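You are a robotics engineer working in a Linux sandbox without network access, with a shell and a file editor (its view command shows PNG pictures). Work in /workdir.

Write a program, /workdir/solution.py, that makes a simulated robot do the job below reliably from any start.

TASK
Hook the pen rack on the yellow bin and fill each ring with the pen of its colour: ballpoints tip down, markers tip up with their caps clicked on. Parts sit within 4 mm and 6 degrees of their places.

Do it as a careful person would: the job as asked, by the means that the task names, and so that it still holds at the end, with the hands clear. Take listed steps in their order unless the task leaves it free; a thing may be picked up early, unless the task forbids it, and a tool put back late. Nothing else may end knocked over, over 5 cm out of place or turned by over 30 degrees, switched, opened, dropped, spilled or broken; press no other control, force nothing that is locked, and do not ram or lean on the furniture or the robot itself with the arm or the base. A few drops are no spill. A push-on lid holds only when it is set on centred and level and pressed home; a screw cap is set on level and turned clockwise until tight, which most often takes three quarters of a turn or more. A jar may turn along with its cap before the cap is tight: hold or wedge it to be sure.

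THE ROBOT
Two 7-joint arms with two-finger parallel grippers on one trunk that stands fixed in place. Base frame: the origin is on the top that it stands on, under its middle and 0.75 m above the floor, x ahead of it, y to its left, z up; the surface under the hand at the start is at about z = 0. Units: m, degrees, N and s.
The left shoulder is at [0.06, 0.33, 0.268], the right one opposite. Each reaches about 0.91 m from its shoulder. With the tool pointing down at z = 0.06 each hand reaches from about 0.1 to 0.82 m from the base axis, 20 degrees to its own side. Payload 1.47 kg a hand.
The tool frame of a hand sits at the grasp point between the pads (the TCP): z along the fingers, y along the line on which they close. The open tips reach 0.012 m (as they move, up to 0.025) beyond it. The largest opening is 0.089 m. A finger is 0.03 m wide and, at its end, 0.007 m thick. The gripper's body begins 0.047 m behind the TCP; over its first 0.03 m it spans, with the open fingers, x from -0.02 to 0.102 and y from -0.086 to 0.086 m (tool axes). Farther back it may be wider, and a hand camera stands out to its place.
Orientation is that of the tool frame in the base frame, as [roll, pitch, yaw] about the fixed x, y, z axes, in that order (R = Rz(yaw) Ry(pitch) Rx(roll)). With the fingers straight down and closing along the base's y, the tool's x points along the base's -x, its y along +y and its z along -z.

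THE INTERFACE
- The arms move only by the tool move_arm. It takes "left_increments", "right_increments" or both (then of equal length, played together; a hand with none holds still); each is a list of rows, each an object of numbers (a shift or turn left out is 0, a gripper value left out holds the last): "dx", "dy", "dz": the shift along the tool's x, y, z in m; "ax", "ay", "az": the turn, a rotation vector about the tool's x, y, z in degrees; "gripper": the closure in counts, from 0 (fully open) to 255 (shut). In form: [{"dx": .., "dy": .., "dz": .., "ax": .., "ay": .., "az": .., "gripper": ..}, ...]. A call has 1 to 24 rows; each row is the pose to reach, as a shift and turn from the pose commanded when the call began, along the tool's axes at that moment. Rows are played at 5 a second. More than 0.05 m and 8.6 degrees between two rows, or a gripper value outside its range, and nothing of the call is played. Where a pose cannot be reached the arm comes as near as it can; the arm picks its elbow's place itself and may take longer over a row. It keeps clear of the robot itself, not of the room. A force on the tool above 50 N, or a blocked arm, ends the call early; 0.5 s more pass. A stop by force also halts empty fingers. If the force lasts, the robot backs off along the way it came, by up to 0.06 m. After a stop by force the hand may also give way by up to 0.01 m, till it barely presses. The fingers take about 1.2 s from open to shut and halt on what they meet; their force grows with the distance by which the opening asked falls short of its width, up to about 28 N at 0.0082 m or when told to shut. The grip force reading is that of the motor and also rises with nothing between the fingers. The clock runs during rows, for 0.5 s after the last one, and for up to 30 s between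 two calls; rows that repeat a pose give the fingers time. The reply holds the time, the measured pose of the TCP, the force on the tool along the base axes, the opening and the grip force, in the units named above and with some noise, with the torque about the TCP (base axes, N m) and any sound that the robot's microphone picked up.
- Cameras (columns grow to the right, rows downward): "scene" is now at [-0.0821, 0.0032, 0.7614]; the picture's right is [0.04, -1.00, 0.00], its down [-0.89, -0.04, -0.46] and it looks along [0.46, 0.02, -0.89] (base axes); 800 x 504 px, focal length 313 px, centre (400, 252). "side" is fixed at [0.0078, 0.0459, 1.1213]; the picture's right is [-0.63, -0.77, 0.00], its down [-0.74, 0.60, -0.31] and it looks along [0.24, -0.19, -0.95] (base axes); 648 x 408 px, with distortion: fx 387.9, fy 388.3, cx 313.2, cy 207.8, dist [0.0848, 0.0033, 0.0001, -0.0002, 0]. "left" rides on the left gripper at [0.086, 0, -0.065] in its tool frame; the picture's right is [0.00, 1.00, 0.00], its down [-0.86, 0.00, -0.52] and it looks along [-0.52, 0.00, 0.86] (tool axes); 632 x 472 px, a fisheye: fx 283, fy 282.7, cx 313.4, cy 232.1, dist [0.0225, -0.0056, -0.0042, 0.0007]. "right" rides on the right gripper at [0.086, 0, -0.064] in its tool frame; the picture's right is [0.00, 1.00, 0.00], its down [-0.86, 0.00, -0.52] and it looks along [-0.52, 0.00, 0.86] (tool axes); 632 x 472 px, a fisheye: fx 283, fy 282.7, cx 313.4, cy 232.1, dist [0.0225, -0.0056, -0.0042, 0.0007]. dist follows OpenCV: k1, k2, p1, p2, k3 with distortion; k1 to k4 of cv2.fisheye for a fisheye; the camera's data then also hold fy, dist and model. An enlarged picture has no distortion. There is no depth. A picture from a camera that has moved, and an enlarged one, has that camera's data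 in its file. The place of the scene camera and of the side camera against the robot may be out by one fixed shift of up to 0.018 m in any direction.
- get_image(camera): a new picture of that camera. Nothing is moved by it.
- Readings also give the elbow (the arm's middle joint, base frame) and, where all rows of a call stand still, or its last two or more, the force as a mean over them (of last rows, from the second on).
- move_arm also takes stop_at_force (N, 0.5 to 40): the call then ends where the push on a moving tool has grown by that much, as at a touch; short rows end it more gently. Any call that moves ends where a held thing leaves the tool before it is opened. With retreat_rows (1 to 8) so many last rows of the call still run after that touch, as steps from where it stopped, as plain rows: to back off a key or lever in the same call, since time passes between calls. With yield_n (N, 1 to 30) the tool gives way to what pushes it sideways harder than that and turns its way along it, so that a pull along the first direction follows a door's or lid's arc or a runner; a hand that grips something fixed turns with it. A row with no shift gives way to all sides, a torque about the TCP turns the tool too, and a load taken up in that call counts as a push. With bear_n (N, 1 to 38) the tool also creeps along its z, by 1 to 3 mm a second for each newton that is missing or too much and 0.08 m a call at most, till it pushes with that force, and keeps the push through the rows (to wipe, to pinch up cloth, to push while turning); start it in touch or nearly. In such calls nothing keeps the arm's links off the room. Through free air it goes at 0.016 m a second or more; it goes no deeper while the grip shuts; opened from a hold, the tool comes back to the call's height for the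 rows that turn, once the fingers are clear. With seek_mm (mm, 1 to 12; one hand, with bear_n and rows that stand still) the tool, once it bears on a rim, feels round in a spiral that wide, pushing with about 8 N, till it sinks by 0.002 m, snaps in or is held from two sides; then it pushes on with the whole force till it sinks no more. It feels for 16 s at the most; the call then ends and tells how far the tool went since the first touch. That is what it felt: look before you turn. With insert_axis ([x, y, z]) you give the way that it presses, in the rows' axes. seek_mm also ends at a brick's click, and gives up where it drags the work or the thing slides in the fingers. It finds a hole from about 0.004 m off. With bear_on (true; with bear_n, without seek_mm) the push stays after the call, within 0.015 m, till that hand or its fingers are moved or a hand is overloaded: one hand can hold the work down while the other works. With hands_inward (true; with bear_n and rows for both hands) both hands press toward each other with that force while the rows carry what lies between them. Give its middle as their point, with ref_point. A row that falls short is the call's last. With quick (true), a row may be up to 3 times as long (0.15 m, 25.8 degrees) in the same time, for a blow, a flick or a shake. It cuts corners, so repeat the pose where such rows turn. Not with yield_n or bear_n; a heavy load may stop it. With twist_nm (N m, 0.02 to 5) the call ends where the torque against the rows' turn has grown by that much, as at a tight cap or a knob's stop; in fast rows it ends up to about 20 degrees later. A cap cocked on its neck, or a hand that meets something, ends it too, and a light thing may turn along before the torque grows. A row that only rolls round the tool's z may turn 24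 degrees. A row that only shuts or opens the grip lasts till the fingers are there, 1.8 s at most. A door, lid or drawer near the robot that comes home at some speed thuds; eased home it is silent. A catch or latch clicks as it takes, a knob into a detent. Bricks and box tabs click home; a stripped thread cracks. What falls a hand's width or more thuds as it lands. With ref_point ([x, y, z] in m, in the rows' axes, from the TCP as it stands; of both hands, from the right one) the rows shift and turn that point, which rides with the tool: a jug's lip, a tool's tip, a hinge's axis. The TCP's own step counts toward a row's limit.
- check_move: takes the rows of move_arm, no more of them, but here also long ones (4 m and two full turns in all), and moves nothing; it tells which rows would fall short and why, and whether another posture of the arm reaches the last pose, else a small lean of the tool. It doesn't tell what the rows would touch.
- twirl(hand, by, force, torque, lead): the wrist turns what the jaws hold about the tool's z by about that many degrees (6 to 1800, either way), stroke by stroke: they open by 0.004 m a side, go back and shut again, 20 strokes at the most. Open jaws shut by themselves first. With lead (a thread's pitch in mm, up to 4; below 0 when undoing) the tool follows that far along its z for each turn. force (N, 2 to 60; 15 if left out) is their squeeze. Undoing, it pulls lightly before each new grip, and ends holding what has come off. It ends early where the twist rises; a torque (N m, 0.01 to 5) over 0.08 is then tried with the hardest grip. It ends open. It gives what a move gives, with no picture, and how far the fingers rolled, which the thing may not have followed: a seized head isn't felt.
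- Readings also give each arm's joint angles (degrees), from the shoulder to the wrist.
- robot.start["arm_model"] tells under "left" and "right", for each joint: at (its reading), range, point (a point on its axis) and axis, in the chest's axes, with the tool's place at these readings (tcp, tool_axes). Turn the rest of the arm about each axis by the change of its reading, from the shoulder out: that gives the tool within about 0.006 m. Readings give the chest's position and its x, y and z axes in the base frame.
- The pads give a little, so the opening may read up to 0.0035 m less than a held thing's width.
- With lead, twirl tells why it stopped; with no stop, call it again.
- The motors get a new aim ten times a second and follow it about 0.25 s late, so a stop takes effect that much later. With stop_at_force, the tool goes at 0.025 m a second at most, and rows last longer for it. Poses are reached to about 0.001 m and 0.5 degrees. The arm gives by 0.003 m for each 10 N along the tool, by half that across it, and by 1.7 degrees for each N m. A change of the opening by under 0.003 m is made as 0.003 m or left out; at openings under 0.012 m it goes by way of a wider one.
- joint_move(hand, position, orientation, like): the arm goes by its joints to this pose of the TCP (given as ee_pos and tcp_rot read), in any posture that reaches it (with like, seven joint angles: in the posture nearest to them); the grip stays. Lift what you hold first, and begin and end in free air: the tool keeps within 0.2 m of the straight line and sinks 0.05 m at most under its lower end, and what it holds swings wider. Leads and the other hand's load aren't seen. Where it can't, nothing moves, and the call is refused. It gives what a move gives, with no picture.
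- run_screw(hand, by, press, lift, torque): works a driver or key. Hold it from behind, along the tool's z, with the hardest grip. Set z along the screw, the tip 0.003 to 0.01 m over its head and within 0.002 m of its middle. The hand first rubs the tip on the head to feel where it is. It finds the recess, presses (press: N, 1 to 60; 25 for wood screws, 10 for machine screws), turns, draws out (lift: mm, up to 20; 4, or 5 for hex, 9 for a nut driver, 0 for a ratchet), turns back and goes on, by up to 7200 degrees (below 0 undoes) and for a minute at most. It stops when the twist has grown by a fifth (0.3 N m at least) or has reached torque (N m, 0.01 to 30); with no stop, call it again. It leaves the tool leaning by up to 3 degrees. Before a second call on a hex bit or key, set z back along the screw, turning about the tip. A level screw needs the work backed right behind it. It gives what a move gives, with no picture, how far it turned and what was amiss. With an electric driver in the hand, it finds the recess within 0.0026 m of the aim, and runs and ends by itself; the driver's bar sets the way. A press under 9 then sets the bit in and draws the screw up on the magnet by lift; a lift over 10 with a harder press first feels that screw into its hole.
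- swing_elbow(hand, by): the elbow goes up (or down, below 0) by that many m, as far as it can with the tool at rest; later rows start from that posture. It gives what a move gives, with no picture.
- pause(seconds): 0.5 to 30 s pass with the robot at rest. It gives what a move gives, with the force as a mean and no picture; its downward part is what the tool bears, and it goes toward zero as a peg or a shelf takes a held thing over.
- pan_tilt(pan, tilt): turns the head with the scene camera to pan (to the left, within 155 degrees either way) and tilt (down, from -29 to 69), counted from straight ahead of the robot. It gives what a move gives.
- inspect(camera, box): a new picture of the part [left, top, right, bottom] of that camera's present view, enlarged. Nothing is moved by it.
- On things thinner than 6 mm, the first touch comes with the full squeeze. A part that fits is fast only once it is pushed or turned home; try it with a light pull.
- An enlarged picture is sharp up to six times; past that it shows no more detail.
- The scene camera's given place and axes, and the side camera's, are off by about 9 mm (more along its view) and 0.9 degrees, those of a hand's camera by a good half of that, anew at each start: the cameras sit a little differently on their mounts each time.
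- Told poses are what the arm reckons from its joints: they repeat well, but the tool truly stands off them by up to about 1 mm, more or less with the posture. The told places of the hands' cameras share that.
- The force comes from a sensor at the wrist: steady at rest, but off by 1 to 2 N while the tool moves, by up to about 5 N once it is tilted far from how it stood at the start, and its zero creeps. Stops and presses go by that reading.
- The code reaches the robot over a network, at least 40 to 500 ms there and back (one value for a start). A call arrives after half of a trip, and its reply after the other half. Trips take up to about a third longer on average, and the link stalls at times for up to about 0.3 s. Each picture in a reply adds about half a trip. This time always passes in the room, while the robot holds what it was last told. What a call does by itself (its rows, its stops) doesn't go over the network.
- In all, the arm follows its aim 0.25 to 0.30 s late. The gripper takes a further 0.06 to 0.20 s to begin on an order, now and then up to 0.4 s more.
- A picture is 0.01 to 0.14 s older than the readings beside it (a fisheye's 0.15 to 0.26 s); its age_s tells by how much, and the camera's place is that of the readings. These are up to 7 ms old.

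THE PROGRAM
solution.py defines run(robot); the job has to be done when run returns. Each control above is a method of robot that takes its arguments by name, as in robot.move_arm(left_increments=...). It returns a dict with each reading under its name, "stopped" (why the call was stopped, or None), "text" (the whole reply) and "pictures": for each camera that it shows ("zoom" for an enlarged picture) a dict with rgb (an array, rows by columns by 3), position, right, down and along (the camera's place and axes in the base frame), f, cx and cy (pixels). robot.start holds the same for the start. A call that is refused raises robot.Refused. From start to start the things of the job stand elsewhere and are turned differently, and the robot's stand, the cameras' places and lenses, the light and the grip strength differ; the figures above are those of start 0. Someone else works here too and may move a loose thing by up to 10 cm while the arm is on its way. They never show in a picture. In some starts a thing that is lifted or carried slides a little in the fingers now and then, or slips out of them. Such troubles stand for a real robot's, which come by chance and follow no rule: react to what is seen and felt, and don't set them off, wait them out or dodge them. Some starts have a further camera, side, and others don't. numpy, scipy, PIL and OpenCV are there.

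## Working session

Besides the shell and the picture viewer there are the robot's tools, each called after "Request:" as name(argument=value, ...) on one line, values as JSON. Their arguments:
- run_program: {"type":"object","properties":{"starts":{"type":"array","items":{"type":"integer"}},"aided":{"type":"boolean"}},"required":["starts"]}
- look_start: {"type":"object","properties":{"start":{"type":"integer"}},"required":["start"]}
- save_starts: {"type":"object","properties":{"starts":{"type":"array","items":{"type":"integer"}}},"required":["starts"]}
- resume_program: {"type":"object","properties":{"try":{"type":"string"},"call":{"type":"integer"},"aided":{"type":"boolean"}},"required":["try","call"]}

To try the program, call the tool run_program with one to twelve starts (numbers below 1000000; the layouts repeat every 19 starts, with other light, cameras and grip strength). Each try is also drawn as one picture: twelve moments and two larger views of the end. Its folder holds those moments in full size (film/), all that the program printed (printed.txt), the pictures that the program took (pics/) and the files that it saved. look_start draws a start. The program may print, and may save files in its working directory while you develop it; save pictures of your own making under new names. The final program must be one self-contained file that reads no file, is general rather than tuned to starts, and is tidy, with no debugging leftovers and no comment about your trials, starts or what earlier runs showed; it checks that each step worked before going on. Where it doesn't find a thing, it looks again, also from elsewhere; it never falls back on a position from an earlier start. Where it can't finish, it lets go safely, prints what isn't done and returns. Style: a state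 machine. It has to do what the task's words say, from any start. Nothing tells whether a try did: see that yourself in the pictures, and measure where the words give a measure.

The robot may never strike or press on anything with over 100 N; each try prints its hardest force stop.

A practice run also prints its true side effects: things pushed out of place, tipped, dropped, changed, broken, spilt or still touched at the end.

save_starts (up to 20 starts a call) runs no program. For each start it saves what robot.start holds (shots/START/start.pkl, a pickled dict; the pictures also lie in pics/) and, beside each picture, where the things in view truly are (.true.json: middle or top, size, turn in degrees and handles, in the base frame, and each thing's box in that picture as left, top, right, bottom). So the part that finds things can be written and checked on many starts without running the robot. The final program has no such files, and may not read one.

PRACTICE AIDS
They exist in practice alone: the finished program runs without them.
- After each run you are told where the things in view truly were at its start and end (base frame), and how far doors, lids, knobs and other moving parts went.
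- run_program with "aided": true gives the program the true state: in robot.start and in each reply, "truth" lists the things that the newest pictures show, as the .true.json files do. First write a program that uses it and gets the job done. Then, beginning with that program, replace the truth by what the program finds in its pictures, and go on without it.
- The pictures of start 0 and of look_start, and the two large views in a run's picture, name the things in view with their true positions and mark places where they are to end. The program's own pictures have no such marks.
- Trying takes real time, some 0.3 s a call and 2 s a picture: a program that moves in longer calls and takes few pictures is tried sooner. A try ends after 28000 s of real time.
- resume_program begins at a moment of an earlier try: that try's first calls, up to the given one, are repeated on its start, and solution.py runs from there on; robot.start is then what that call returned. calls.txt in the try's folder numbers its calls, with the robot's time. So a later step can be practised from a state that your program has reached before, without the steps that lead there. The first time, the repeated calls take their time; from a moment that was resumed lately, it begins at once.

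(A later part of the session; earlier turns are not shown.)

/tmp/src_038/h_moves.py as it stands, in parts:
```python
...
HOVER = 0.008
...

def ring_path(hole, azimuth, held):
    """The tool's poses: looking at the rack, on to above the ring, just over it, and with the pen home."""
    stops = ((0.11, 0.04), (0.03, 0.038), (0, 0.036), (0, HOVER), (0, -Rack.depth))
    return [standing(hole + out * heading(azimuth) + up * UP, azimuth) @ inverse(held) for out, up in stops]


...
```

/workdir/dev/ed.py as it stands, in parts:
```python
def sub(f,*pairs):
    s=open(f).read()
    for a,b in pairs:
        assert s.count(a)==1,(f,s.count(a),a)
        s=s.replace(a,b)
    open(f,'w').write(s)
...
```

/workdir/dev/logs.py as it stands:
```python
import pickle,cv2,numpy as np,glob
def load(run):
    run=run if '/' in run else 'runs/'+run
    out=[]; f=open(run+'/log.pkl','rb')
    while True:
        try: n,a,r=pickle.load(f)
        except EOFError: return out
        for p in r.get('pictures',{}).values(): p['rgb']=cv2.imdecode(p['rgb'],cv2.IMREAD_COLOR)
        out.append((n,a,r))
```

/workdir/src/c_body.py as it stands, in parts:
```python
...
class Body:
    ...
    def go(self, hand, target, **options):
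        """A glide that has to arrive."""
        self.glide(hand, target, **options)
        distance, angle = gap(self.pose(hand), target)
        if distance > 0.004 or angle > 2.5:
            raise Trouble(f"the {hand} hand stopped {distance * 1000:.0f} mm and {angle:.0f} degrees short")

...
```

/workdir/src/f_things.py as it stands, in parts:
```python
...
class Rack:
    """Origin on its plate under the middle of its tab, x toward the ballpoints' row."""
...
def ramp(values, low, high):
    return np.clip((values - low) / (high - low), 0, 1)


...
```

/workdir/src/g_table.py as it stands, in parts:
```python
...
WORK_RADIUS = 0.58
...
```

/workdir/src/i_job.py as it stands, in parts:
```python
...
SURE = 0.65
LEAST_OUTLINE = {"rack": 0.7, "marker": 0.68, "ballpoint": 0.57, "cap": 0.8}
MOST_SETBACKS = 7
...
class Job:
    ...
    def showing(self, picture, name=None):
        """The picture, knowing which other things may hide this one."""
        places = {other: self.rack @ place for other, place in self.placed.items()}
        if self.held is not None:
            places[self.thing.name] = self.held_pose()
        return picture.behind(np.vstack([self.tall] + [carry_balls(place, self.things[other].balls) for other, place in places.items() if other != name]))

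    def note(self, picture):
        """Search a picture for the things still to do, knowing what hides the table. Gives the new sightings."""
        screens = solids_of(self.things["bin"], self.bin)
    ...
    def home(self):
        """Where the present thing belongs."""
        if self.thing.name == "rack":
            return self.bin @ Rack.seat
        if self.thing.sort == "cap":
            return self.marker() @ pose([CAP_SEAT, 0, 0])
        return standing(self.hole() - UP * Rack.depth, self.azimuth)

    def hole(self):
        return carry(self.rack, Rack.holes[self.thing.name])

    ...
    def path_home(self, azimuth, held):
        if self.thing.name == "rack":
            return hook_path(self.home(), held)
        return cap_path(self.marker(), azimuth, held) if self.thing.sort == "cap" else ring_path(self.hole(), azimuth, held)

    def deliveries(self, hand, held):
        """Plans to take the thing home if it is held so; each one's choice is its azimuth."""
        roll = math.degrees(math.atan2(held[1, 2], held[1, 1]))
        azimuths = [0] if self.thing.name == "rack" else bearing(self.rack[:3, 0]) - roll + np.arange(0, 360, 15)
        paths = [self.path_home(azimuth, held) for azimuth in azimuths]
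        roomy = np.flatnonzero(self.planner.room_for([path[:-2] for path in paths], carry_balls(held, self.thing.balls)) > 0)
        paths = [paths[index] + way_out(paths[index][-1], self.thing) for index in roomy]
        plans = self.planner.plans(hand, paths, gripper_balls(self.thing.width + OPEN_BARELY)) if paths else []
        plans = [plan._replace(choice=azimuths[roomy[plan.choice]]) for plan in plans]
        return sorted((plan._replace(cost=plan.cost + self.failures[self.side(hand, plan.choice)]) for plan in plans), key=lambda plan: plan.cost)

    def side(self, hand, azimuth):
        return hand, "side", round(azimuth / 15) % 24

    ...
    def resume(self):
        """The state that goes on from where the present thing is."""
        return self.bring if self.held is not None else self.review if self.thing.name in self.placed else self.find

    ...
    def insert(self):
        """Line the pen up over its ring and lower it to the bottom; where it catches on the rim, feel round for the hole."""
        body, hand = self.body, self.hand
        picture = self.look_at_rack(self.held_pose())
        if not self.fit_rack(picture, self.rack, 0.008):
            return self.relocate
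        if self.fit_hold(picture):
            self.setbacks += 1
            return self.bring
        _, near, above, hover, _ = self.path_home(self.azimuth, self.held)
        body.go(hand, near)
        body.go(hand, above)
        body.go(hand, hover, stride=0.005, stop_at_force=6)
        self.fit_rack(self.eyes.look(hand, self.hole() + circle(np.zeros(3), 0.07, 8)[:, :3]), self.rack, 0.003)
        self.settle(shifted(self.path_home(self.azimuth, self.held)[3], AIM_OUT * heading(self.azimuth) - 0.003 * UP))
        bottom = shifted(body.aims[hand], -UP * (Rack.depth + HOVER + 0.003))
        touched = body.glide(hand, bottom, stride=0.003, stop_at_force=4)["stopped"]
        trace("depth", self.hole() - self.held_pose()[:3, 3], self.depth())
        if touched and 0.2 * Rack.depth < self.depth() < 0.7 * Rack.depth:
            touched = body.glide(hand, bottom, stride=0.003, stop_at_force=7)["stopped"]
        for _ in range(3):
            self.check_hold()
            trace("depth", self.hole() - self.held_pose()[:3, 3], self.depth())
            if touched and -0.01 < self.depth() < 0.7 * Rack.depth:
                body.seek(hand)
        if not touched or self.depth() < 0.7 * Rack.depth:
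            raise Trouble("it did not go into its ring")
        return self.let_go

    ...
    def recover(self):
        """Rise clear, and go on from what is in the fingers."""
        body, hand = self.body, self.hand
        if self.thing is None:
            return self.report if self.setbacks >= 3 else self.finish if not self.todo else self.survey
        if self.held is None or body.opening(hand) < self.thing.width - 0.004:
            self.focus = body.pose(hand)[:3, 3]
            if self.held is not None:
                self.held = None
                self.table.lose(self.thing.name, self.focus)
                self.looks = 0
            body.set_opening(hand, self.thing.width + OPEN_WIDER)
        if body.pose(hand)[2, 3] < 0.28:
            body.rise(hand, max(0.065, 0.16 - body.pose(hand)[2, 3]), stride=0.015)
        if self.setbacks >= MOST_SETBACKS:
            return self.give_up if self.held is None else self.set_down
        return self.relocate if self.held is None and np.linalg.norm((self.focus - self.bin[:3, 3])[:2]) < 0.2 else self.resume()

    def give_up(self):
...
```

```bash
cd /workdir && cat src/f_things.py src/g_table.py
```

```text
# ---------------------------------------------------------------- the things of the job

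# Each paint's hue, how far off it may seem, and the saturations from which it begins to count and counts in full.
HUES = {"red": (2, 11, 0.35, 0.7), "orange": (32, 10, 0.3, 0.6), "yellow": (55, 11, 0.6, 1.0), "green": (107, 16, 0.15, 0.3),
        "teal": (180, 11, 0.42, 0.65), "blue": (-135, 14, 0.25, 0.5), "purple": (-83, 22, 0.15, 0.35)}
PAINTS = [*HUES, "white", "dim", "black", "pitch"]

# How a thing looks when it rests on the table. `rest` is its pose in a level frame on the table. `wanted` and
# `unwanted` are groups of (point in that frame, paint); the first wanted point is the one that is searched for.
# Its `weight` is low where many other things look like it.
Pattern = namedtuple("Pattern", "rest wanted unwanted weight", defaults=[1.0])


def circle(middle, radius, count):
    return np.array([np.r_[middle + radius * heading(angle), heading(angle + 90)] for angle in np.arange(count) * 360 / count])


def polyline(corners, spacing):
    return strokes(list(zip(corners, corners[1:])), spacing)


class Bin:
    """Origin on the table under its middle, x toward its low front."""
    name = "bin"
    middle = np.array([0, 0, 0.055])
    half = np.array([0.119, 0.0805])
    rounding = 0
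    rims = [[(0.1198, -0.076, 0.0555), (0.1198, 0.076, 0.0555)], [(0.115, 0.0805, 0.06), (0.085, 0.0805, 0.1085), (-0.1, 0.0805, 0.1085)],
            [(-0.119, 0.076, 0.1085), (-0.119, -0.076, 0.1085)], [(-0.1, -0.0805, 0.1085), (0.085, -0.0805, 0.1085), (0.115, -0.0805, 0.06)]]
    foot = [(0.088, -0.075, 0), (0.088, 0.075, 0), (-0.102, 0.075, 0), (-0.102, -0.075, 0), (0.088, -0.075, 0)]
    boxes = [((-0.119, -0.08, 0.09), (-0.098, 0.08, 0.11)), ((-0.103, -0.076, 0), (-0.098, 0.076, 0.09)), ((0.088, -0.079, 0), (0.118, 0.079, 0.056)),
             ((-0.103, -0.075, 0), (0.105, -0.07, 0.09)), ((-0.103, 0.07, 0), (0.105, 0.075, 0.09)),
             ((-0.103, -0.081, 0.09), (0.092, -0.07, 0.11)), ((-0.103, 0.07, 0.09), (0.092, 0.081, 0.11))]

    def __init__(self):
        self.walls = [(polyline(rim, 0.003), polyline(self.foot[side:side + 2], 0.003)) for side, rim in enumerate(self.rims)]
        rim = np.vstack([rim[::7, :3] for rim, _ in self.walls])
        inside = [((0.03, 0, 0.1), "yellow")] + [(point * [0.93, 0.88, 1], "yellow") for point in rim]
        self.patterns = [Pattern(np.eye(4), [inside], [[(point * [1.1, 1.15, 1], "yellow") for point in rim]])]

    def outline(self, eye):
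        """Of each wall, the rim or the foot: whichever stands out against the table."""
        return np.vstack([foot if np.cross(foot[0, 3:], rim[len(rim) // 2, :3] - foot[0, :3]) @ (eye - foot[0, :3]) > 0 else rim
                          for rim, foot in self.walls])


class Rack:
    """Origin on its plate under the middle of its tab, x toward the ballpoints' row."""
    name = sort = "rack"
    middle = np.array([-0.0095, 0, 0])
    alike_ends = False
    rounding = 0
    width = 0.0075
    height = 0.046
    depth = 0.042
    seat = pose([-0.0555, 0, 0.114])
    holes = {colour: np.array([row, (place - 1.5) * 0.035, 0.0]) for row, colours in
             ((-0.0303, "black orange purple teal"), (0.0303, "red white blue clear")) for place, colour in enumerate(colours.split())}
    boxes = [((-0.068, -0.083, -0.046), (0.049, 0.083, 0.0)), ((-0.004, -0.023, 0), (0.004, 0.023, 0.03))]
    surround = np.array(list(itertools.product((-0.055, 0.052), (-0.078, 0.078), (0,))))
    tab = np.array([(0, y, z, 0.008) for y in (-0.016, -0.005, 0.005, 0.016) for z in (0.009, 0.022)])
    balls = np.array([(x, y, -0.028, 0.02) for x in (-0.045, -0.01, 0.025) for y in (-0.058, -0.02, 0.02, 0.058)]
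                     + [(x, y, -0.004, 0.015) for x in np.linspace(-0.06, 0.041, 6) for y in np.linspace(-0.075, 0.075, 8)])

    def __init__(self):
        radii = {colour: (0.0096, 0.016) if hole[0] < 0 else (0.0065, 0.0128) for colour, hole in self.holes.items()}
        self.edges = np.vstack([circle(self.holes[colour], radius, 24) for colour in radii for radius in radii[colour]])
        self.rings = {colour: [(point, colour) for point in circle(self.holes[colour], np.mean(radii[colour]), 6)[:, :3]] for colour in radii}
        self.patterns = [self.resting(UP * height) for height in (self.height, self.seat[2, 3])]

    def resting(self, top):
        """The rings' paints have to be there, and not between the rows."""
        wanted = [[(point + top, paint) for colour in colours.split() for point, paint in self.rings[colour]]
                  for colours in ("red orange", "teal blue purple", "black white")]
        return Pattern(pose(top), wanted, [[(self.holes[colour] * [0, 1, 0] + top, colour) for colour in ("red", "teal", "orange", "blue")]])

    def outline(self, eye):
        return self.edges


class Round:
    """A pen or a cap. Origin at the end that goes down, x along it.

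    `profile` lists (place, radius) along it, `stripes` (end, paint), `marks` the places
    where an edge runs round it, and `clip` is a line beside it, all in mm."""

    def __init__(self, sort, name, profile, stripes, marks, clip=None):
        self.sort, self.name, self.profile = sort, name, np.array(profile) / 1000
        self.length, self.radius = self.profile[-1, 0], self.profile[:, 1].max()
        self.middle = np.array([self.length / 2, 0, 0])
        self.width = 2 * self.radius_at(self.length / 2)
        self.stripes, self.marks, self.alike_ends = stripes, np.array(marks) / 1000, stripes[0][1] == stripes[-1][1]
        self.boxes, self.rounding = [((0.003, 0, 0), (self.length - 0.003, 0, 0))], self.radius + 0.0005
        places = np.linspace(self.radius, self.length - self.radius, math.ceil(self.length / self.radius / 1.3))
        self.balls = np.array([(place, 0, 0, self.radius) for place in places])
        self.surround = np.array(list(itertools.product((-0.008, self.length + 0.008), *[(-self.radius - 0.003, self.radius + 0.003)] * 2)))
        lines = [[(*one, 0), (*other, 0)] for one, other in zip(self.profile, self.profile[1:]) if other[0] - one[0] > 0.003]
        self.sides = strokes(lines + ([] if clip is None else [np.array(clip) / 1000]), 0.002)
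        self.patterns = [self.resting(stripes, pose(UP * self.radius), 0.007)]

    def radius_at(self, place):
        return np.interp(place, *self.profile.T)

    def resting(self, stripes, rest, beyond):
        """Its stripes' paints have to be there, and to stop at both flanks and both ends."""
        ends = np.array([0] + [end for end, _ in stripes]) / 1000
        wanted = [[(carry(rest, (place, 0, 0)), paint) for place in np.linspace(start + 0.004, end - 0.004, max(2, round((end - start) / 0.01)))]
                  for start, end, (_, paint) in zip(ends, ends[1:], stripes) if paint]
        unwanted = [[(point + [0, side * (self.radius + 0.007), 0], paint) for stripe in wanted for point, paint in stripe] for side in (-1, 1)]
        unwanted.append([(carry(rest, (place, 0, 0)) + [way * steps * beyond, 0, 0], stripe[0][1]) for steps in (1, 1.5, 2)
                         for place, way, stripe in ((0, -1, wanted[0]), (self.length, 1, wanted[-1]))])
        wanted.sort(key=lambda stripe: (stripe[0][1] in ("white", "dim") and self.name != "white", -len(stripe)))
        return Pattern(rest, wanted, unwanted)

    def outline(self, eye):
        distance = np.linalg.norm(eye[1:])
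        toward = np.r_[0, eye[1:]] / distance
        aside = np.cross([1, 0, 0], toward)
        edges = []
        for side in (-aside, aside):
            radii = self.sides[:, 1:2]
            points = self.sides[:, :1] * [1, 0, 0] + radii * side / np.sqrt(np.maximum(0.1, 1 - (radii / distance) ** 2))
            edges.append(np.c_[points, self.sides[:, 3:4] * [1, 0, 0] + self.sides[:, 4:5] * side])
        for mark in self.marks:
            end_on = (mark == self.marks[0] and eye[0] < 0) or (mark == self.marks[-1] and eye[0] > self.length)
            facing, angles = -toward if end_on else toward, np.linspace(-0.9, 0.9, 9)[:, None]
            points = [mark, 0, 0] + self.radius_at(mark) * (np.cos(angles) * facing + np.sin(angles) * aside)
            edges.append(np.c_[points, np.cos(angles) * aside - np.sin(angles) * facing])
        return np.vstack(edges)


def make_things():
    barrel = [(0, 7.0), (2, 7.5), (18, 7.5), (18.1, 8.5), (102, 8.5)]
    capped = barrel + [(102.1, 8.75), (136, 8.75), (143.5, 7.5)]
    bare = barrel + [(102.1, 6.5), (118, 6.5), (128, 3.5), (128.1, 2.4), (136, 1.2)]
    slim = [(0, 1.3), (16, 4.5), (16.1, 5.2), (50, 5.2), (50.1, 4.75), (130, 4.75), (130.1, 2.75), (139, 2.75)]
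    clip = [(88, 8, 0), (124, 8, 0)]
    things = [Rack(),
              Round("marker", "black", capped, [(19, "black"), (62, "white"), (143, "black")], (0, 19.5, 61.5, 143)),
              Round("marker", "teal", capped, [(82, "teal"), (102, "white"), (143, "teal")], (2, 82.5, 101.7, 143.3)),
              *[Round("marker", colour, bare, [(82, colour), (128, "white")], (2, 82.5, 101.7, 128.3, 136)) for colour in ("orange", "purple")],
              *[Round("cap", f"{colour} cap", [(0, 8.75), (34, 8.75), (42, 7.5)], [(42, colour)], (0, 42)) for colour in ("orange", "purple")],
              Round("ballpoint", "red", slim, [(66, "red"), (88, "white"), (139, "red")], (0, 66, 88, 129.5, 139), clip),
              Round("ballpoint", "white", slim, [(130, "white"), (139, "green")], (0, 130, 139), clip),
              Round("ballpoint", "blue", slim, [(66, "blue"), (88, "white"), (139, "blue")], (0, 67.5, 86, 129.5, 139), clip),
              Round("ballpoint", "clear", slim, [(16, None), (50, "black"), (139, "white")], (0, 16, 50.3, 129.7, 138.7), clip)]
    things = {thing.name: thing for thing in [Bin(), *things]}
    # A cap may also stand, and on a light ground the clear barrel looks dim.
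    for cap in (things["orange cap"], things["purple cap"]):
        cap.patterns.insert(0, cap.resting(cap.stripes, pose([0, 0, 0], turn("y", -90)), 0.014))
    clear = things["clear"]
    clear.patterns.append(clear.resting([(16, None), (50, "pitch"), (92, "dim")], pose(UP * clear.radius), 0.007)._replace(weight=0.68))
    return things


# ---------------------------------------------------------------- finding things by their paint

CELL = 0.002
MAP_CORNER = np.array([-0.4, -1.0, 0.006])
MAP_SIZE = (700, 1000)
MAP_POINTS = (MAP_CORNER + CELL * np.moveaxis(np.mgrid[:MAP_SIZE[0], :MAP_SIZE[1], :1][..., 0], 0, -1)).astype(np.float32)
Sighting = namedtuple("Sighting", "worth match grain pose")


def ramp(values, low, high):
    return np.clip((values - low) / (high - low), 0, 1)


def paints_in(colours, lighter):
    """How much of each paint there is in logarithmic colours that are so much lighter than what lies around them."""
    red, green, blue = np.moveaxis(colours, -1, 0)
    warm, leafy = red - (green + blue) / 2, (green - blue) * 0.866
    hues, saturation = np.degrees(np.arctan2(leafy, warm)), np.hypot(warm, leafy)
    shares = [ramp(saturation, weak, strong) * ramp(np.abs(wrap(hues - hue)), off + 6, off) for hue, off, weak, strong in HUES.values()]
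    grey = ramp(saturation, 0.5, 0.3)
    white = ramp(lighter, 0.03, 0.25) * (1 - shares[PAINTS.index("purple")])
    dim, black, pitch = ramp(lighter, -0.04, -0.15) * ramp(lighter, -0.65, -0.45), ramp(lighter, -0.2, -0.5), ramp(lighter, -0.55, -0.8)
    return np.array(shares + [shade * grey for shade in (white, dim, black, pitch)])


def paint_share(picture, place, marks):
    """How much of their hues a picture shows at those marks (point on a thing, paint) that are in sight."""
    points = carry(place, [point for point, paint in marks if paint in HUES])
    hues = [PAINTS.index(paint) for _, paint in marks if paint in HUES]
    shares = paints_in(picture.log_colours(points[None]), np.zeros((1, len(points))))[hues, 0, range(len(points))]
    shown = picture.shows(points)
    return (shares[shown].sum() + 0.3) / (shown.sum() + 1)


class PaintMap:
    """The paints that a picture shows, laid out on the table."""

    def __init__(self, picture):
        self.picture, self.eye = picture, picture.eye
        strips = [np.s_[row:row + 50] for row in range(0, MAP_SIZE[0], 50)]
        colours = np.vstack([picture.log_colours(MAP_POINTS[strip]) for strip in strips])
        light = colours.mean(axis=2)
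        lighter = light - 2.5 - cv2.medianBlur(((light - 2.5) * 80).clip(0, 255).astype(np.uint8), 31) / np.float32(80)
        self.paints = np.zeros((len(PAINTS), *MAP_SIZE), np.float16)
        for strip in strips:
            shown = np.kron(picture.shows(MAP_POINTS[strip][2::5, 2::5]), np.ones((5, 5), bool)) & picture.frames(MAP_POINTS[strip])
            self.paints[:, strip] = paints_in(colours[strip], lighter[strip]) * shown
        self.paints[:, [0, -1]], self.paints[:, :, [0, -1]] = 0, 0

    def grain(self, point):
        """The length on the table that one pixel covers there."""
        return ((point - self.eye) ** 2).sum(axis=-1) / self.eye[2] / self.picture.focal[0]

    def stretch(self, heights):
        """How much farther from the camera a point at this height appears on the map."""
        return (self.eye[2] - MAP_CORNER[2]) / np.maximum(0.01, self.eye[2] - heights)

    def share(self, places, ways, group):
        """How much of a group's paints is there, for patterns at these places and ways (complex numbers)."""
        eye, corner, total = complex(*self.eye[:2]), complex(*MAP_CORNER[:2]), np.zeros(len(places), np.float32)
        for (x, y, z), paint in group:
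            cells = (places + ways * complex(x, y) - eye) * float(self.stretch(z) / CELL) + ((eye - corner) / CELL + 0.5 + 0.5j)
            rows, columns = cells.real.astype(np.int32).clip(0, MAP_SIZE[0] - 1), cells.imag.astype(np.int32).clip(0, MAP_SIZE[1] - 1)
            total += self.paints[PAINTS.index(paint)].take(rows * MAP_SIZE[1] + columns)
        return total / len(group)

    def matches(self, pattern):
        """Places, ways and matches at which the pattern fits at all."""
        first, paint = pattern.wanted[0][0]
        cells = np.argwhere(self.paints[PAINTS.index(paint)] > 0.5)
        cells = cells[np.random.default_rng(0).permutation(len(cells))[:6000]]
        firsts = (self.eye[:2] + (MAP_CORNER[:2] + cells * CELL - self.eye[:2]) / self.stretch(first[2])) @ [1, 1j]
        ways = np.tile(np.exp(1j * np.radians(np.arange(0, 360, 4))), len(cells)).astype(np.complex64)
        places = (np.repeat(firsts, 90) - ways * complex(*first[:2])).astype(np.complex64)
        promising = self.share(places, ways, pattern.wanted[0][::math.ceil(len(pattern.wanted[0]) / 5)]) > 0.45
        places, ways = places[promising], ways[promising]
        matches = np.ones(len(places))
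        for group in pattern.wanted:
            matches *= ((self.share(places, ways, group) + 0.1) / 1.1) ** (1 / len(pattern.wanted))
            places, ways, matches = (values[matches > 0.4] for values in (places, ways, matches))
        return places, ways, matches - np.max([self.share(places, ways, group) for group in pattern.unwanted], axis=0)

    def search(self, thing):
        """Where the thing may rest: the best few matches of its patterns, each worth less if seen from afar."""
        sightings = []
        for pattern in thing.patterns:
            places, ways, matches = self.matches(pattern)
            middles = places + ways * complex(*carry(pattern.rest, thing.middle)[:2])
            for _ in range(3):
                if matches.max(initial=0) < 0.35:
                    break
                around = np.abs(middles - middles[matches.argmax()]) < 0.04
                alike = np.flatnonzero(around & (matches > matches.max() - 0.02))
                best = alike[np.abs(middles[alike] - middles[alike].mean()).argmin()]
                found = level_pose(places[best].real, places[best].imag, 0, np.angle(ways[best], deg=True)) @ pattern.rest
                grain = self.grain(carry(found, thing.middle))
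                sightings.append(Sighting(pattern.weight * matches[best] * (1.1 - min(0.9, 80 * grain)), matches[best], grain, found))
                matches[around] = 0
        return sorted(sightings, key=lambda sighting: -sighting.worth)


# ---------------------------------------------------------------- what is known of the table

SPOTS = np.moveaxis(np.mgrid[-0.2:0.9:0.05, -0.9:0.95:0.05, :1][..., 0], 0, -1)
WORK_RADIUS = 0.58


def tall_points(pictures, known):
    """Points on things that stand above the clutter, found where the rays to a feature in two pictures meet.
    Stray points are left out, and so are those round the known things (thing, place)."""
    features, points = [], [np.zeros((0, 3))]
    for picture in pictures:
        keys, traits = cv2.SIFT_create(3000, contrastThreshold=0.012).detectAndCompute(cv2.cvtColor(picture.data["rgb"], cv2.COLOR_RGB2GRAY), None)
        if len(keys) > 10:
            features.append((picture, picture.rays(np.array([key.pt for key in keys])).astype(np.float32), units(np.sqrt(traits))))
    for (one, rays, traits), (other, other_rays, other_traits) in itertools.combinations(features, 2):
        base, likeness = other.eye - one.eye, traits @ other_traits.T
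        likeness[np.abs(units(np.cross(rays, base)).astype(np.float32) @ other_rays.T) > 0.012] = 0
        best = likeness.argmax(axis=1)
        runner_up, first = np.partition(likeness, -2, axis=1)[:, -2:].T
        across = np.cross(rays, other_rays[best])
        parallax = np.linalg.norm(across, axis=1) + 1e-9
        lengths = (np.cross(base, other_rays[best]) * across).sum(axis=1) / parallax ** 2
        met = one.eye + rays * lengths[:, None]
        good = (likeness.argmax(axis=0)[best] == np.arange(len(best))) & (first > 0.88) & (1 - first < 0.55 * (1 - runner_up))
        good &= (parallax > 0.06) & (lengths > 0.15) & (met[:, 2] > CLUTTER_HEIGHT) & (met[:, 2] < UNSEEN_HEIGHT + 0.03)
        points.append(met[good][one.shows(met[good]) & other.shows(met[good])])
    points = np.unique(np.round(np.vstack(points) / 0.01), axis=0) * 0.01
    for thing, place in known:
        local, corners = carry(inverse(place), points)[:, :2], np.vstack(thing.boxes)[:, :2]
        points = points[((local < corners.min(axis=0) - 0.04) | (local > corners.max(axis=0) + 0.04)).any(axis=1)]
    return points[(np.linalg.norm(points[:, None] - points, axis=2) < 0.04).sum(axis=1) > 4]


def lies_on(points, thing, place, margin):
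    return np.min([distance_to_box(points, solid) for solid in solids_of(thing, place)], axis=0) < margin


class Table:
    """Where the pictures have shown things to rest, and which parts of the table they have not shown well."""

    def __init__(self, things):
        self.things = things
        self.sightings = {name: [] for name in things}
        self.doubted = {name: [] for name in things}
        self.unseen = np.ones(SPOTS.shape[:2])
        self.centre = None
        self.lost_at = {}

    def middle(self, name, sighting):
        return carry(sighting.pose, self.things[name].middle)

    def note(self, picture, names):
        """Search a picture for things; older sightings that it should have confirmed count less. Gives the new ones."""
        paint_map = PaintMap(picture)
        self.unseen[picture.shows(SPOTS) & (paint_map.grain(SPOTS) < 0.0025)] *= 0.3
        fresh = {name: paint_map.search(self.things[name]) for name in names}
        for name in names:
            for index, old in enumerate(self.sightings[name]):
                if picture.shows(carry(old.pose, np.vstack(self.things[name].boxes))).all() and paint_map.grain(self.middle(name, old)) < old.grain:
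                    self.sightings[name][index] = old._replace(worth=old.worth * 0.7)
            self.sightings[name] += fresh[name]
        return fresh

    def doubts(self, name, sighting):
        """The shares of its worth that the doubts round a sighting leave to it."""
        return [share for point, share in self.doubted[name] if np.linalg.norm(point - self.middle(name, sighting)) < 0.04]

    def worth(self, name, sighting):
        """Less for each doubt, and less far from the middle of the work or from where the thing was lost."""
        middle = self.middle(name, sighting)
        afar, astray = (0 if point is None else np.linalg.norm((middle - point)[:2]) for point in (self.centre, self.lost_at.get(name)))
        nearness = (afar < WORK_RADIUS) * (1 - 0.2 * ramp(afar, 0.45, WORK_RADIUS)) * (1 - 0.4 * ramp(astray, 0.15, 0.4))
        return sighting.worth * math.prod(self.doubts(name, sighting)) * nearness

    def best(self, name, least):
        sightings = [sighting for sighting in self.sightings[name] if self.worth(name, sighting) >= least]
        return max(sightings, key=lambda sighting: self.worth(name, sighting), default=None)

    def doubt(self, name, sighting, share):
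        self.doubted[name].append((self.middle(name, sighting), share))

    def vacate(self, thing, place):
        """Drop the thing's sightings. Whatever else was seen in its place was a mistake."""
        for name, sightings in self.sightings.items():
            self.sightings[name] = [sighting for sighting in sightings
                                    if name != thing.name and not lies_on(self.middle(name, sighting), thing, place, 0.015)]

    def confirm(self, thing, place):
        self.vacate(thing, place)
        self.sightings[thing.name], self.doubted[thing.name] = [Sighting(1.0, 1.0, 0.001, place)], []
        self.lost_at.pop(thing.name, None)

    def lose(self, name, point):
        self.sightings[name], self.doubted[name], self.lost_at[name] = [], [], point
        self.unseen[:] = 1

    def unsee(self, point):
        """Something has changed round this point, so it is worth another look."""
        self.unseen[np.linalg.norm(SPOTS - point * [1, 1, 0], axis=2) < 0.15] = 1

    def next_to_see(self, focus):
        """The spot near the focus or the middle of the work that has been seen least."""
        nearness = sum(np.exp(-(np.linalg.norm(SPOTS - point * [1, 1, 0], axis=2) / 0.35) ** 2) for point in (focus, self.centre))
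        need = gaussian_filter(self.unseen, 1.5) * self.unseen * nearness
        spot = SPOTS[np.unravel_index(need.argmax(), need.shape)]
        self.unseen[np.linalg.norm(SPOTS - spot, axis=2) < 0.12] *= 0.3
        return spot
```

```bash
cd /workdir && cat dev/recs.py | head -60; ls runs | tail -30; ls runs/039_start318; grep -n "cap" runs/039_start318/printed.txt | head -40
```

```text
"""recs.py: every recognition of runs, with its picture, fitted pose and whether it led to a good grasp -> /tmp/recs.pkl"""
import sys,glob,os,re; sys.path.insert(0,'dev')
from rp import *
out=[]
for d in sorted(glob.glob('runs/03[3-9]_*')+glob.glob('runs/04*')):
    if not os.path.exists(d+'/trace.txt'): continue
    try: R=Run(os.path.basename(d))
    except Exception: continue
    L=open(d+'/trace.txt').read().split('\n'); name=None; rests=[]; recs=[]
    for l in L:
        p=l.split()
        if not p: continue
        if p[0]=='---':
            name=p[5]+(' cap' if len(p)>6 and p[6]=='cap' else ''); rests=[]
            if p[4] in('lift','drag','nudge') and recs and recs[-1]['name']==name:
                m=recs[-1]['mid']
                for r in recs:
                    if r['name']==name and np.linalg.norm(r['mid']-m)<0.02: r['true']=True
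        elif p[1]=='rest':
            m=re.match(r'\s*(\d+) rest <\[(.*?)\] rv\[(.*?)\].*> \[(.*)\]',l)
            F=pose(np.array(m[2].split(),float)/1000,Rotation.from_rotvec(np.array(m[3].split(),float),degrees=True).as_matrix()); rests.append((max(map(float,m[4].split())),F,int(m[1])))
        elif p[1]=='match' and rests:
            f,F,c=max(rests,key=lambda r:r[0]); recs.append(dict(run=R.name,call=c,name=name,found=f,pose=F,mid=carry(F,make_things()[name].middle),true=False,lack=float(p[-1])))
    out+=recs
pickle.dump(out,open('/tmp/recs.pkl','wb'))
for n in make_things():
    T=sorted(r['found'] for r in out if r['name']==n and r['true']); F=sorted(r['found'] for r in out if r['name']==n and not r['true'])
    if T: print(n,len(T),'true low',np.round(T[:7],2),'med',round(np.median(T),2),'| other',len(F),np.round(F[-8:],2))
037_start232
037_start233
037_start236
037_start238
037_start239
037_start245
038_start300
038_start301
038_start302
038_start303
038_start304
038_start305
038_start306
038_start307
038_start308
038_start309
038_start310
038_start311
039_start312
039_start313
039_start314
039_start315
039_start316
039_start317
039_start318
039_start319
039_start320
039_start321
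039_start322
039_start323
calls.txt
film
film.png
log.pkl
pics
printed.txt
solution.py
states.pkl
trace.txt
1:orange cap: the fingers came down on something
2:orange cap: the fingers came down on something
```

```bash
cd /workdir && cat dev/tr.sh dev/sum.sh dev/ed.py dev/final.py; ls dev
```

```text
#!/bin/bash
grep -v " swing " runs/$1*/trace.txt | sed -e 's/: the force on the tool changed by.*//' -e 's/  */ /g' -e 's/(worth=[^)]*)//' | cut -c1-${W:-170} | awk -v a=${2:-0} -v b=${3:-99999} '{n=($1=="---")?$2:($1=="!!!"?n:$1)} n>=a&&n<=b'
#!/bin/bash
# states per thing, with the unusual lines
for r in "$@"; do echo "== $r"; awk '
$1=="---"{ if($5=="choose"){printf "\n"} else if($5=="find"&&last=="choose"){printf "%s %s[%s]:", $6,($7=="cap"?"cap":""),$2} else if($5!~/^(grasp|lift|let_go|check|bring|approach)$/){printf " %s", $5}; last=$5 }
$1=="!!!"&&$2!="sim"{ $1=""; printf " <<%s>>", $0 }
$2=="depth"&&$NF!=ld{ printf " d=%s", $NF; ld=$NF }
$1=="---"{ld=""}
$2=="route"&&$3<0.02{ printf " NARROW" }
$2=="refused"{ printf " REFUSED" }
$2=="landed"{ printf " landed" }
$2=="look"{ printf " look" }
END{printf "\n"}' runs/$r/trace.txt; done
def sub(f,*pairs):
    s=open(f).read()
    for a,b in pairs:
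        assert s.count(a)==1,(f,s.count(a),a)
        s=s.replace(a,b)
    open(f,'w').write(s)
def between(f,a,b,new):
    s=open(f).read(); assert s.count(a)==1,(a,s.count(a)); i=s.index(a); j=s.index(b,i+1); open(f,'w').write(s[:i]+new+s[j:])
"""final.py: solution.py without the development traces"""
import glob,re,ast
src=''.join(open(f).read() for f in sorted(glob.glob('src/*.py')))
src=''.join(l for l in src.splitlines(True) if not re.match(r'\s*trace\(',l) and l!='import time\n')
tree=ast.parse(src)
names={n.id for n in ast.walk(tree) if isinstance(n,ast.Name) and isinstance(n.ctx,ast.Load)}|{n.attr for n in ast.walk(tree) if isinstance(n,ast.Attribute) and isinstance(n.ctx,ast.Load)}
for n in ast.walk(tree):
    if isinstance(n,(ast.FunctionDef,ast.ClassDef)) and n.name not in names and n.name not in('run','__init__'): print('unused def',n.name)
    if isinstance(n,ast.Name) and isinstance(n.ctx,ast.Store) and n.id not in names and n.id!='_': print('unused name',n.id,n.lineno)
    if isinstance(n,ast.Attribute) and isinstance(n.ctx,ast.Store) and n.attr not in names: print('unused attr',n.attr,n.lineno)
    if isinstance(n,(ast.Import,ast.ImportFrom)):
        for a in n.names:
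            if (a.asname or a.name) not in names: print('unused import',a.name)
    if isinstance(n,ast.FunctionDef):
        loads={m.id for m in ast.walk(n) if isinstance(m,ast.Name) and isinstance(m.ctx,ast.Load)}
        for m in ast.walk(n):
            if isinstance(m,ast.Name) and isinstance(m.ctx,ast.Store) and m.id not in loads and m.id!='_': print('unused local',n.name,m.id)
assert 'trace' not in src
open('solution.py','w').write(src); print(len(src.splitlines()),'lines')
ba.py
ba2.py
binx.py
build.py
build.sh
cal006.pkl
cam.py
diag.py
diag2.py
ed.py
end.py
ev.py
exam.py
f1.txt
f2.txt
feas.py
final.py
fing.pkl
fing.py
fing2.py
fing3.py
fing4.py
fing5.py
hold.py
hold2.py
hold3.py
hue.pkl
hue.py
hue2.py
hue3.py
ins.py
kin0.py
lean.py
lib.py
libx.py
logs.py
m.png
m1.png
m2.png
m3.png
marks.py
mktruth.py
mont.py
ov.py
recs.py
ring.py
rp.py
sight.py
slide.py
strips.py
sum.sh
swings.py
t1.py
t10.py
t11.py
t12.py
t2.py
t3.py
t4.py
t5.py
t6.py
t7.py
t8.py
t9.py
tall.pkl
tall.py
tight.py
tr.sh
truth.pkl
v.py
wb.py
```

```bash
cd /workdir && awk '$1=="---"{p=($6=="orange"&&$7=="cap")} p' runs/039_start318/trace.txt | grep -v " swing " | sed 's/  */ /g' | cut -c1-200 | head -70; python3 dev/recs.py
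```

```text
--- 206 t=332 real=510,34,225M find orange cap right
--- 206 t=332 real=510,34,225M scout orange cap right
 206 route 0.0300 1
 212 route 0.0300 1
 215 route 0.0300 1
--- 218 t=347 real=531,37,225M find orange cap right
--- 218 t=347 real=531,37,225M approach orange cap right
 218 sighting <[ 243.7 -519.9 0. ] rv[ 15.7 -89. 15.7] yaw20.0> 0.9820 (np.float64(1.1187195223232225), 'right', 0)
 218 route 0.0300 1
--- 223 t=360 real=546,39,225M examine orange cap right
 227 rest <[ 229. -519.3 8.8] rv[0. 0. 0.6] yaw0.6> [0.8167 0.8167 0.8167 0.8167 0.7667 0.7667 0.7667 0.7833]
 227 rest <[ 243.3 -513.4 0. ] rv[ 0. -90. 0.] yaw0.0> [0.3167 0.3667 0.3333 0.3333]
 227 match [1.0000 0.7448] -0.0167
 227 grip (kind=0 opening=0.0315 cost=0.3111) <[25. -1.3 18.4] rv[-176. -0. -0.] yaw0.0>
--- 227 t=364 real=554,40,225M grasp orange cap right
 230 stopped stopped in row 4 (right hand): the force on the tool changed by as much as was asked; the commanded pose now lies on the row's line, as far along as the tool got
 230 touch 0.0051
!!! orange cap: the fingers came down on something
--- 230 t=371 real=559,40,225M recover orange cap right
--- 232 t=375 real=562,41,225M find orange cap right
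--- 232 t=375 real=562,41,225M approach orange cap right
 232 sighting <[ 229. -519.3 8.8] rv[0. 0. 0.6] yaw0.6> 1.0000 (np.float64(1.818221559293716), 'right', 12)
 232 route 0.0300 1
--- 236 t=383 real=570,41,225M examine orange cap right
 240 rest <[ 242.5 -515.1 -0. ] rv[ 18.8 -88.6 18.8] yaw24.0> [0.6500 0.6500 0.6333 0.6500]
 240 rest <[ 227.4 -515.2 8.8] rv[0. 0. 0.] yaw0.0> [0.6167 0.8500 0.8667 0.8667 0.7000 0.8500 0.8333 0.8500]
 240 match [1.0000 1.0000] -0.0667
 240 grip (kind=12 opening=0.0315 cost=0.1785) <[29.1 0. 19.4] rv[179. 0. -18.8] yaw0.0>
--- 240 t=386 real=576,42,225M grasp orange cap right
 243 stopped stopped in row 2 (right hand): the force on the tool changed by as much as was asked; the commanded pose now lies on the row's line, as far along as the tool got
 243 touch 0.0073
!!! orange cap: the fingers came down on something
--- 243 t=393 real=581,42,225M recover orange cap right
--- 245 t=396 real=585,42,225M find orange cap right
--- 245 t=396 real=585,42,225M approach orange cap right
 245 sighting <[ 227.4 -515.2 8.8] rv[0. 0. 0.] yaw0.0> 1.0000 (np.float64(1.9347974418266596), 'right', 22)
 245 route 0.0300 1
--- 246 t=398 real=587,43,225M examine orange cap right
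 250 rest <[ 263.8 -513.5 -0. ] rv[ 18.8 -88.6 18.8] yaw24.0> [0.7833 0.7333 0.7500 0.7500]
 250 rest <[ 264.4 -514.4 8.8] rv[ -0. -0. -175.4] yaw-175.4> [0.3667 0.5000 0.5167 0.4500 0.5000 0.5000 0.5000 0.4833]
 250 match [1.0000 1.0000] 0.0167
--- 250 t=402 real=595,44,225M find orange cap right
--- 250 t=402 real=595,44,225M approach orange cap right
 250 sighting <[ 246.1 -520.2 0. ] rv[ 18.8 -88.6 18.8] yaw24.0> 1.0144 (np.float64(2.28322386100303), 'right', -12)
 250 route 0.0300 1
--- 251 t=410 real=606,47,225M examine orange cap right
 255 rest <[ 251.3 -511.9 0. ] rv[ 12.6 -89.4 12.6] yaw16.0> [0.6833 0.6500 0.6667 0.6833]
 255 rest <[ 228.6 -512.1 8.8] rv[0. 0. 0.8] yaw0.8> [0.4333 0.7000 0.8000 0.7833 0.4167 0.7667 0.7667 0.8000]
 255 match [1.0000 1.0000] -0.0400
--- 255 t=413 real=613,48,225M find orange cap right
--- 255 t=413 real=613,48,225M approach orange cap right
 255 sighting <[ 228.6 -512.1 8.8] rv[0. 0. 0.8] yaw0.8> 1.0000 (np.float64(2.2688782354854), 'right', 22)
 255 route 0.0300 1
--- 256 t=419 real=617,49,225M examine orange cap right
 260 rest <[ 260.2 -517.7 8.8] rv[ 0. 0. 179.9] yaw179.9> [0.5333 0.4833 0.5333 0.5167 0.4667 0.5167 0.5167 0.5000]
 260 rest <[ 271.1 -512.4 0. ] rv[ 25.1 -87.4 25.1] yaw32.0> [0.3667 0.4500 0.4667 0.4667]
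 260 rest <[ 213.7 -529.5 0. ] rv[ 22. -88. 22.] yaw28.0> [0.2167 0.1167 0.1167 0.1167]
 260 match [0.9889 0.9276 0.5455] 0.2667
--- 260 t=422 real=624,50,225M find orange cap right
 260 look at [ 0.65 -0.45 0. ]
 260 route 0.0300 2
--- 264 t=429 real=632,51,225M find orange cap right
--- 264 t=429 real=632,51,225M approach orange cap right
 264 sighting <[ 509. -267.1 0. ] rv[ 6.3 -89.8 6.3] yaw8.0> 0.9412 (np.float64(2.094632424623567), 'right', -12)
 264 route 0.0300 1
--- 266 t=437 real=641,55,225M examine orange cap right
 270 rest <[ 509.2 -264.8 0. ] rv[ 0. -90. 0.] yaw0.0> [0.9833 0.9667 0.9833 0.5000]
 270 rest <[ 510.4 -263.2 8.8] rv[ -0. -0. -122.5] yaw-122.5> [0.3167 0.3000 0.3167 0.3000 0.2833 0.3000 0.3000 0.2833]
 270 match [1.0000 0.7550] -0.1833
 270 grip (kind=-12 opening=0.0315 cost=1.5000) <[46.7 -3.2 0.9] rv[-86.4 -53.7 70. ] yaw77.6>
rack 55 true low [0.94 0.94 0.94 0.95 0.95 0.95 0.95] med 0.97 | other 2 [0.94 0.97]
black 57 true low [0.76 0.78 0.78 0.78 0.78 0.79 0.8 ] med 0.87 | other 0 []
teal 59 true low [0.74 0.81 0.84 0.85 0.85 0.85 0.86] med 0.93 | other 0 []
orange 53 true low [0.74 0.77 0.81 0.82 0.84 0.86 0.86] med 0.93 | other 0 []
purple 50 true low [0.61 0.72 0.74 0.79 0.79 0.8  0.8 ] med 0.84 | other 10 [0.39 0.39 0.41 0.78 0.8  0.81 0.81 0.82]
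orange cap 50 true low [0.97 0.97 0.98 0.98 0.98 0.98 1.  ] med 1.0 | other 20 [0.82 0.83 0.83 0.83 0.85 0.85 0.85 0.87]
purple cap 50 true low [0.93 0.93 0.97 0.97 0.97 0.97 0.97] med 1.0 | other 14 [0.62 0.62 0.67 1.   1.   1.   1.   1.  ]
red 55 true low [0.58 0.65 0.65 0.66 0.68 0.68 0.68] med 0.74 | other 0 []
white 53 true low [0.64 0.69 0.7  0.74 0.75 0.76 0.77] med 0.85 | other 0 []
blue 58 true low [0.47 0.47 0.52 0.61 0.62 0.63 0.63] med 0.71 | other 0 []
clear 98 true low [0.53 0.58 0.59 0.59 0.59 0.6  0.6 ] med 0.71 | other 17 [0.39 0.47 0.48 0.48 0.48 0.5  0.61 0.69]
```

```bash
cd /workdir && cp -r src /tmp/src_039 && python3 - <<'E'
import sys; sys.path.insert(0,'dev')
from ed import *
sub('src/h_moves.py',
('''def ring_path(hole, azimuth, held):
    """The tool's poses: looking at the rack, on to above the ring, just over it, and with the pen home."""
    stops = ((0.11, 0.04), (0.03, 0.038), (0, 0.036), (0, HOVER), (0, -Rack.depth))
''','''def ring_path(pen, hole, azimuth, held):
    """The tool's poses: looking at the rack, on to above the ring, just over it, and with the pen home.
    A marker passes over the rack's tab; a ballpoint comes in low, so that the fingers can't land on a leaning neighbour."""
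    height = 0.016 if pen.sort == "ballpoint" else 0.036
    stops = ((0.11, 0.04), (0.03, height + 0.002), (0, height), (0, HOVER), (0, -Rack.depth))
'''))
sub('src/i_job.py',
('ring_path(self.hole(), azimuth, held)','ring_path(self.thing, self.hole(), azimuth, held)'),
('"ballpoint": 0.57, "cap": 0.8}','"ballpoint": 0.57, "cap": 0.92}'),
('plan.cost + self.failures[self.side(hand, plan.choice)])','plan.cost + 2 * self.failures[self.side(hand, plan.choice)])'),
('''        body.go(hand, near)
        body.go(hand, above)
        body.go(hand, hover, stride=0.005, stop_at_force=6)
''','''        body.go(hand, near)
        for stop in (above, hover):
            body.go(hand, stop, stride=0.005, stop_at_force=6)
'''),
('''        if self.setbacks >= MOST_SETBACKS:
            return self.give_up if self.held is None else self.set_down
        return self.relocate if self.held is None and np.linalg.norm((self.focus - self.bin[:3, 3])[:2]) < 0.2 else self.resume()
''','''        if self.held is not None:
            return self.set_down if self.setbacks >= MOST_SETBACKS or self.failures[self.attempt] == 2 else self.bring
        if self.setbacks >= MOST_SETBACKS:
            return self.give_up
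        return self.relocate if np.linalg.norm((self.focus - self.bin[:3, 3])[:2]) < 0.2 else self.resume()
'''),
('"""Rise clear, and go on from what is in the fingers."""','"""Rise clear, and go on from what is in the fingers. A hold that has failed twice is taken anew."""'),
)
sub('src/g_table.py',
('(1 - 0.2 * ramp(afar, 0.45, WORK_RADIUS))','(1 - 0.25 * ramp(afar, 0.35, WORK_RADIUS))'))
E
cat dev/build.py | head -80; grep -n "blue" runs/039_start321/trace.txt | head
```

```text
"""build.py [--resume RUN CALL [STATE]] [--stop EXPR] [--exp FILE]"""
import sys,glob,pickle,zlib,base64,argparse
sys.path.insert(0,'dev')
from logs import load
ap=argparse.ArgumentParser(); ap.add_argument('--resume',nargs='+'); ap.add_argument('--stop'); ap.add_argument('--exp'); ap.add_argument('--first'); ap.add_argument('--drops',type=float,default=0); a=ap.parse_args()
src=''.join(open(f).read() for f in sorted(glob.glob('src/*.py')))+open('exp/harness.py').read()
res=None
if a.resume:
    run,call=a.resume[0],int(a.resume[1]); f=open(f'runs/{run}/states.pkl','rb'); S=[]
    while True:
        try: S.append(pickle.load(f))
        except EOFError: break
    S=[s for s in S if s[0]==call and (len(a.resume)<3 or s[1]==a.resume[2])]
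    n,name,data=S[0]; start=pickle.load(open(f'runs/{run}/log.pkl','rb'))[2]
    import cv2
    start['pictures']={k:dict(p,rgb=cv2.imdecode(p['rgb'],1).shape) for k,p in start['pictures'].items()}
    res=base64.b85encode(zlib.compress(pickle.dumps((n,name,data,start)))).decode(); print('resume at',n,name)
src+=f"\n\nRESUME = {res!r}\nFIRST = {a.first!r}\nEXPERIMENT = None\nDROPS = {a.drops}\nSTOP = {'lambda job, state: '+a.stop if a.stop else None}\n"
if a.exp: src+=open(a.exp).read()
open('solution.py','w').write(src); compile(src,'solution.py','exec')
393:--- 350 t=550 real=760,55,221M find blue right
394:--- 350 t=550 real=760,55,221M approach blue right
401:--- 354 t=557 real=766,56,221M examine blue right
405:--- 358 t=560 real=772,56,221M grasp blue right
408:--- 363 t=569 real=778,56,221M lift blue right
410:--- 364 t=572 real=781,57,221M bring blue right
417:--- 368 t=578 real=789,57,221M insert blue right
421:!!! blue: the right hand stopped 14 mm and 0 degrees short
422:--- 373 t=584 real=797,57,221M recover blue right
423:--- 374 t=585 real=798,57,221M bring blue right
```

```bash
cd /workdir && python3 dev/build.py --resume 039_start321 364 bring && ls runs/039_start321 && head -3 runs/039_start321/calls.txt
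```

```text
resume at 364 bring
calls.txt
film
film.png
log.pkl
pics
printed.txt
solution.py
states.pkl
trace.txt
1 1.5 s joint_move
2 2.8 s joint_move
3 5.1 s joint_move
```

Request:
resume_program(try="039_start321", call=364)

```text
start 321: the program ran to its end; ended at 707 s after 81 calls; force stops 0; side effects: none; picture: runs/040_start321/film.png
truly, at the start (base frame, m): pen rack middle [0.449, -0.038, 0.038], turned 145.0 degrees; permanent marker middle [0.314, -0.257, 0.009], turned 60.0 degrees; chart marker middle [0.512, -0.519, 0.008], turned -124.0 degrees; chart marker middle [0.585, -0.558, 0.008], turned -137.0 degrees; chart marker middle [0.121, -0.232, 0.009], turned -45.0 degrees; ballpoint pen middle [0.226, -0.097, 0.005], turned -134.0 degrees; ballpoint pen middle [0.402, -0.422, 0.005], turned -129.0 degrees; ballpoint pen middle [0.315, -0.025, 0.005], turned -36.0 degrees; ballpoint pen middle [0.452, -0.382, 0.005], turned 43.0 degrees; marker cap middle [0.731, -0.387, 0.021], turned 139.0 degrees; marker cap middle [0.71, -0.347, 0.021], turned 90.0 degrees; white pen button middle [0.347, -0.379, 0.005], slid to -0.0 (shut 0.0, open 0.005); pen bin leaflet middle [0.735, 0.047, 0.133], turned -58.0 degrees; blue pen button middle [0.275, -0.082, 0.005], slid to -0.0 (shut 0.0, open 0.005); parts bin middle [0.542, -0.286, 0.055], turned -44.0 degrees; marker cap middle [0.361, -0.284, 0.01], turned 60.0 degrees
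truly, at the end (base frame, m): pen rack middle [0.494, -0.242, 0.106], turned -44.0 degrees; permanent marker middle [0.442, -0.265, 0.14], turned 147.0 degrees; chart marker middle [0.466, -0.24, 0.14], turned -75.0 degrees; chart marker middle [0.491, -0.215, 0.14], turned -44.0 degrees; chart marker middle [0.515, -0.189, 0.14], turned -28.0 degrees; ballpoint pen middle [0.487, -0.311, 0.137], turned 91.0 degrees; ballpoint pen middle [0.514, -0.284, 0.137], turned 106.0 degrees; ballpoint pen middle [0.536, -0.253, 0.137], turned 121.0 degrees; ballpoint pen middle [0.56, -0.232, 0.137], turned 134.0 degrees; marker cap middle [0.466, -0.24, 0.194], turned 107.0 degrees; marker cap middle [0.491, -0.215, 0.194], turned 41.0 degrees; highlighter middle [-0.128, 0.578, 0.009], turned 50.0 degrees; pen pot middle [0.035, 0.502, 0.049], turned -45.0 degrees
truly, parts that move: white pen button slides from 0 (shut) to 5 (open) mm: -0 at the start, -0 to -0 on the way, -0 at the end; blue pen button slides from 0 (shut) to 5 (open) mm: -0 at the start, -0 to -0 on the way, -0 at the end; cable box lid turns from 0 (shut) to 105 (open) degrees: -0 at the start, -0 to -0 on the way, -0 at the end; red pen button slides from 0 (shut) to 5 (open) mm: -0 at the start, -0 to -0 on the way, -0 at the end; clear pen button slides from 0 (shut) to 5 (open) mm: -0 at the start, -0 to -0 on the way, -0 at the end
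The rack is on the bin and all pens are in it.
sim 707 s, real 169 s, calls 445
```

```bash
cd /workdir && python3 dev/build.py
```

```text
(no output)
```

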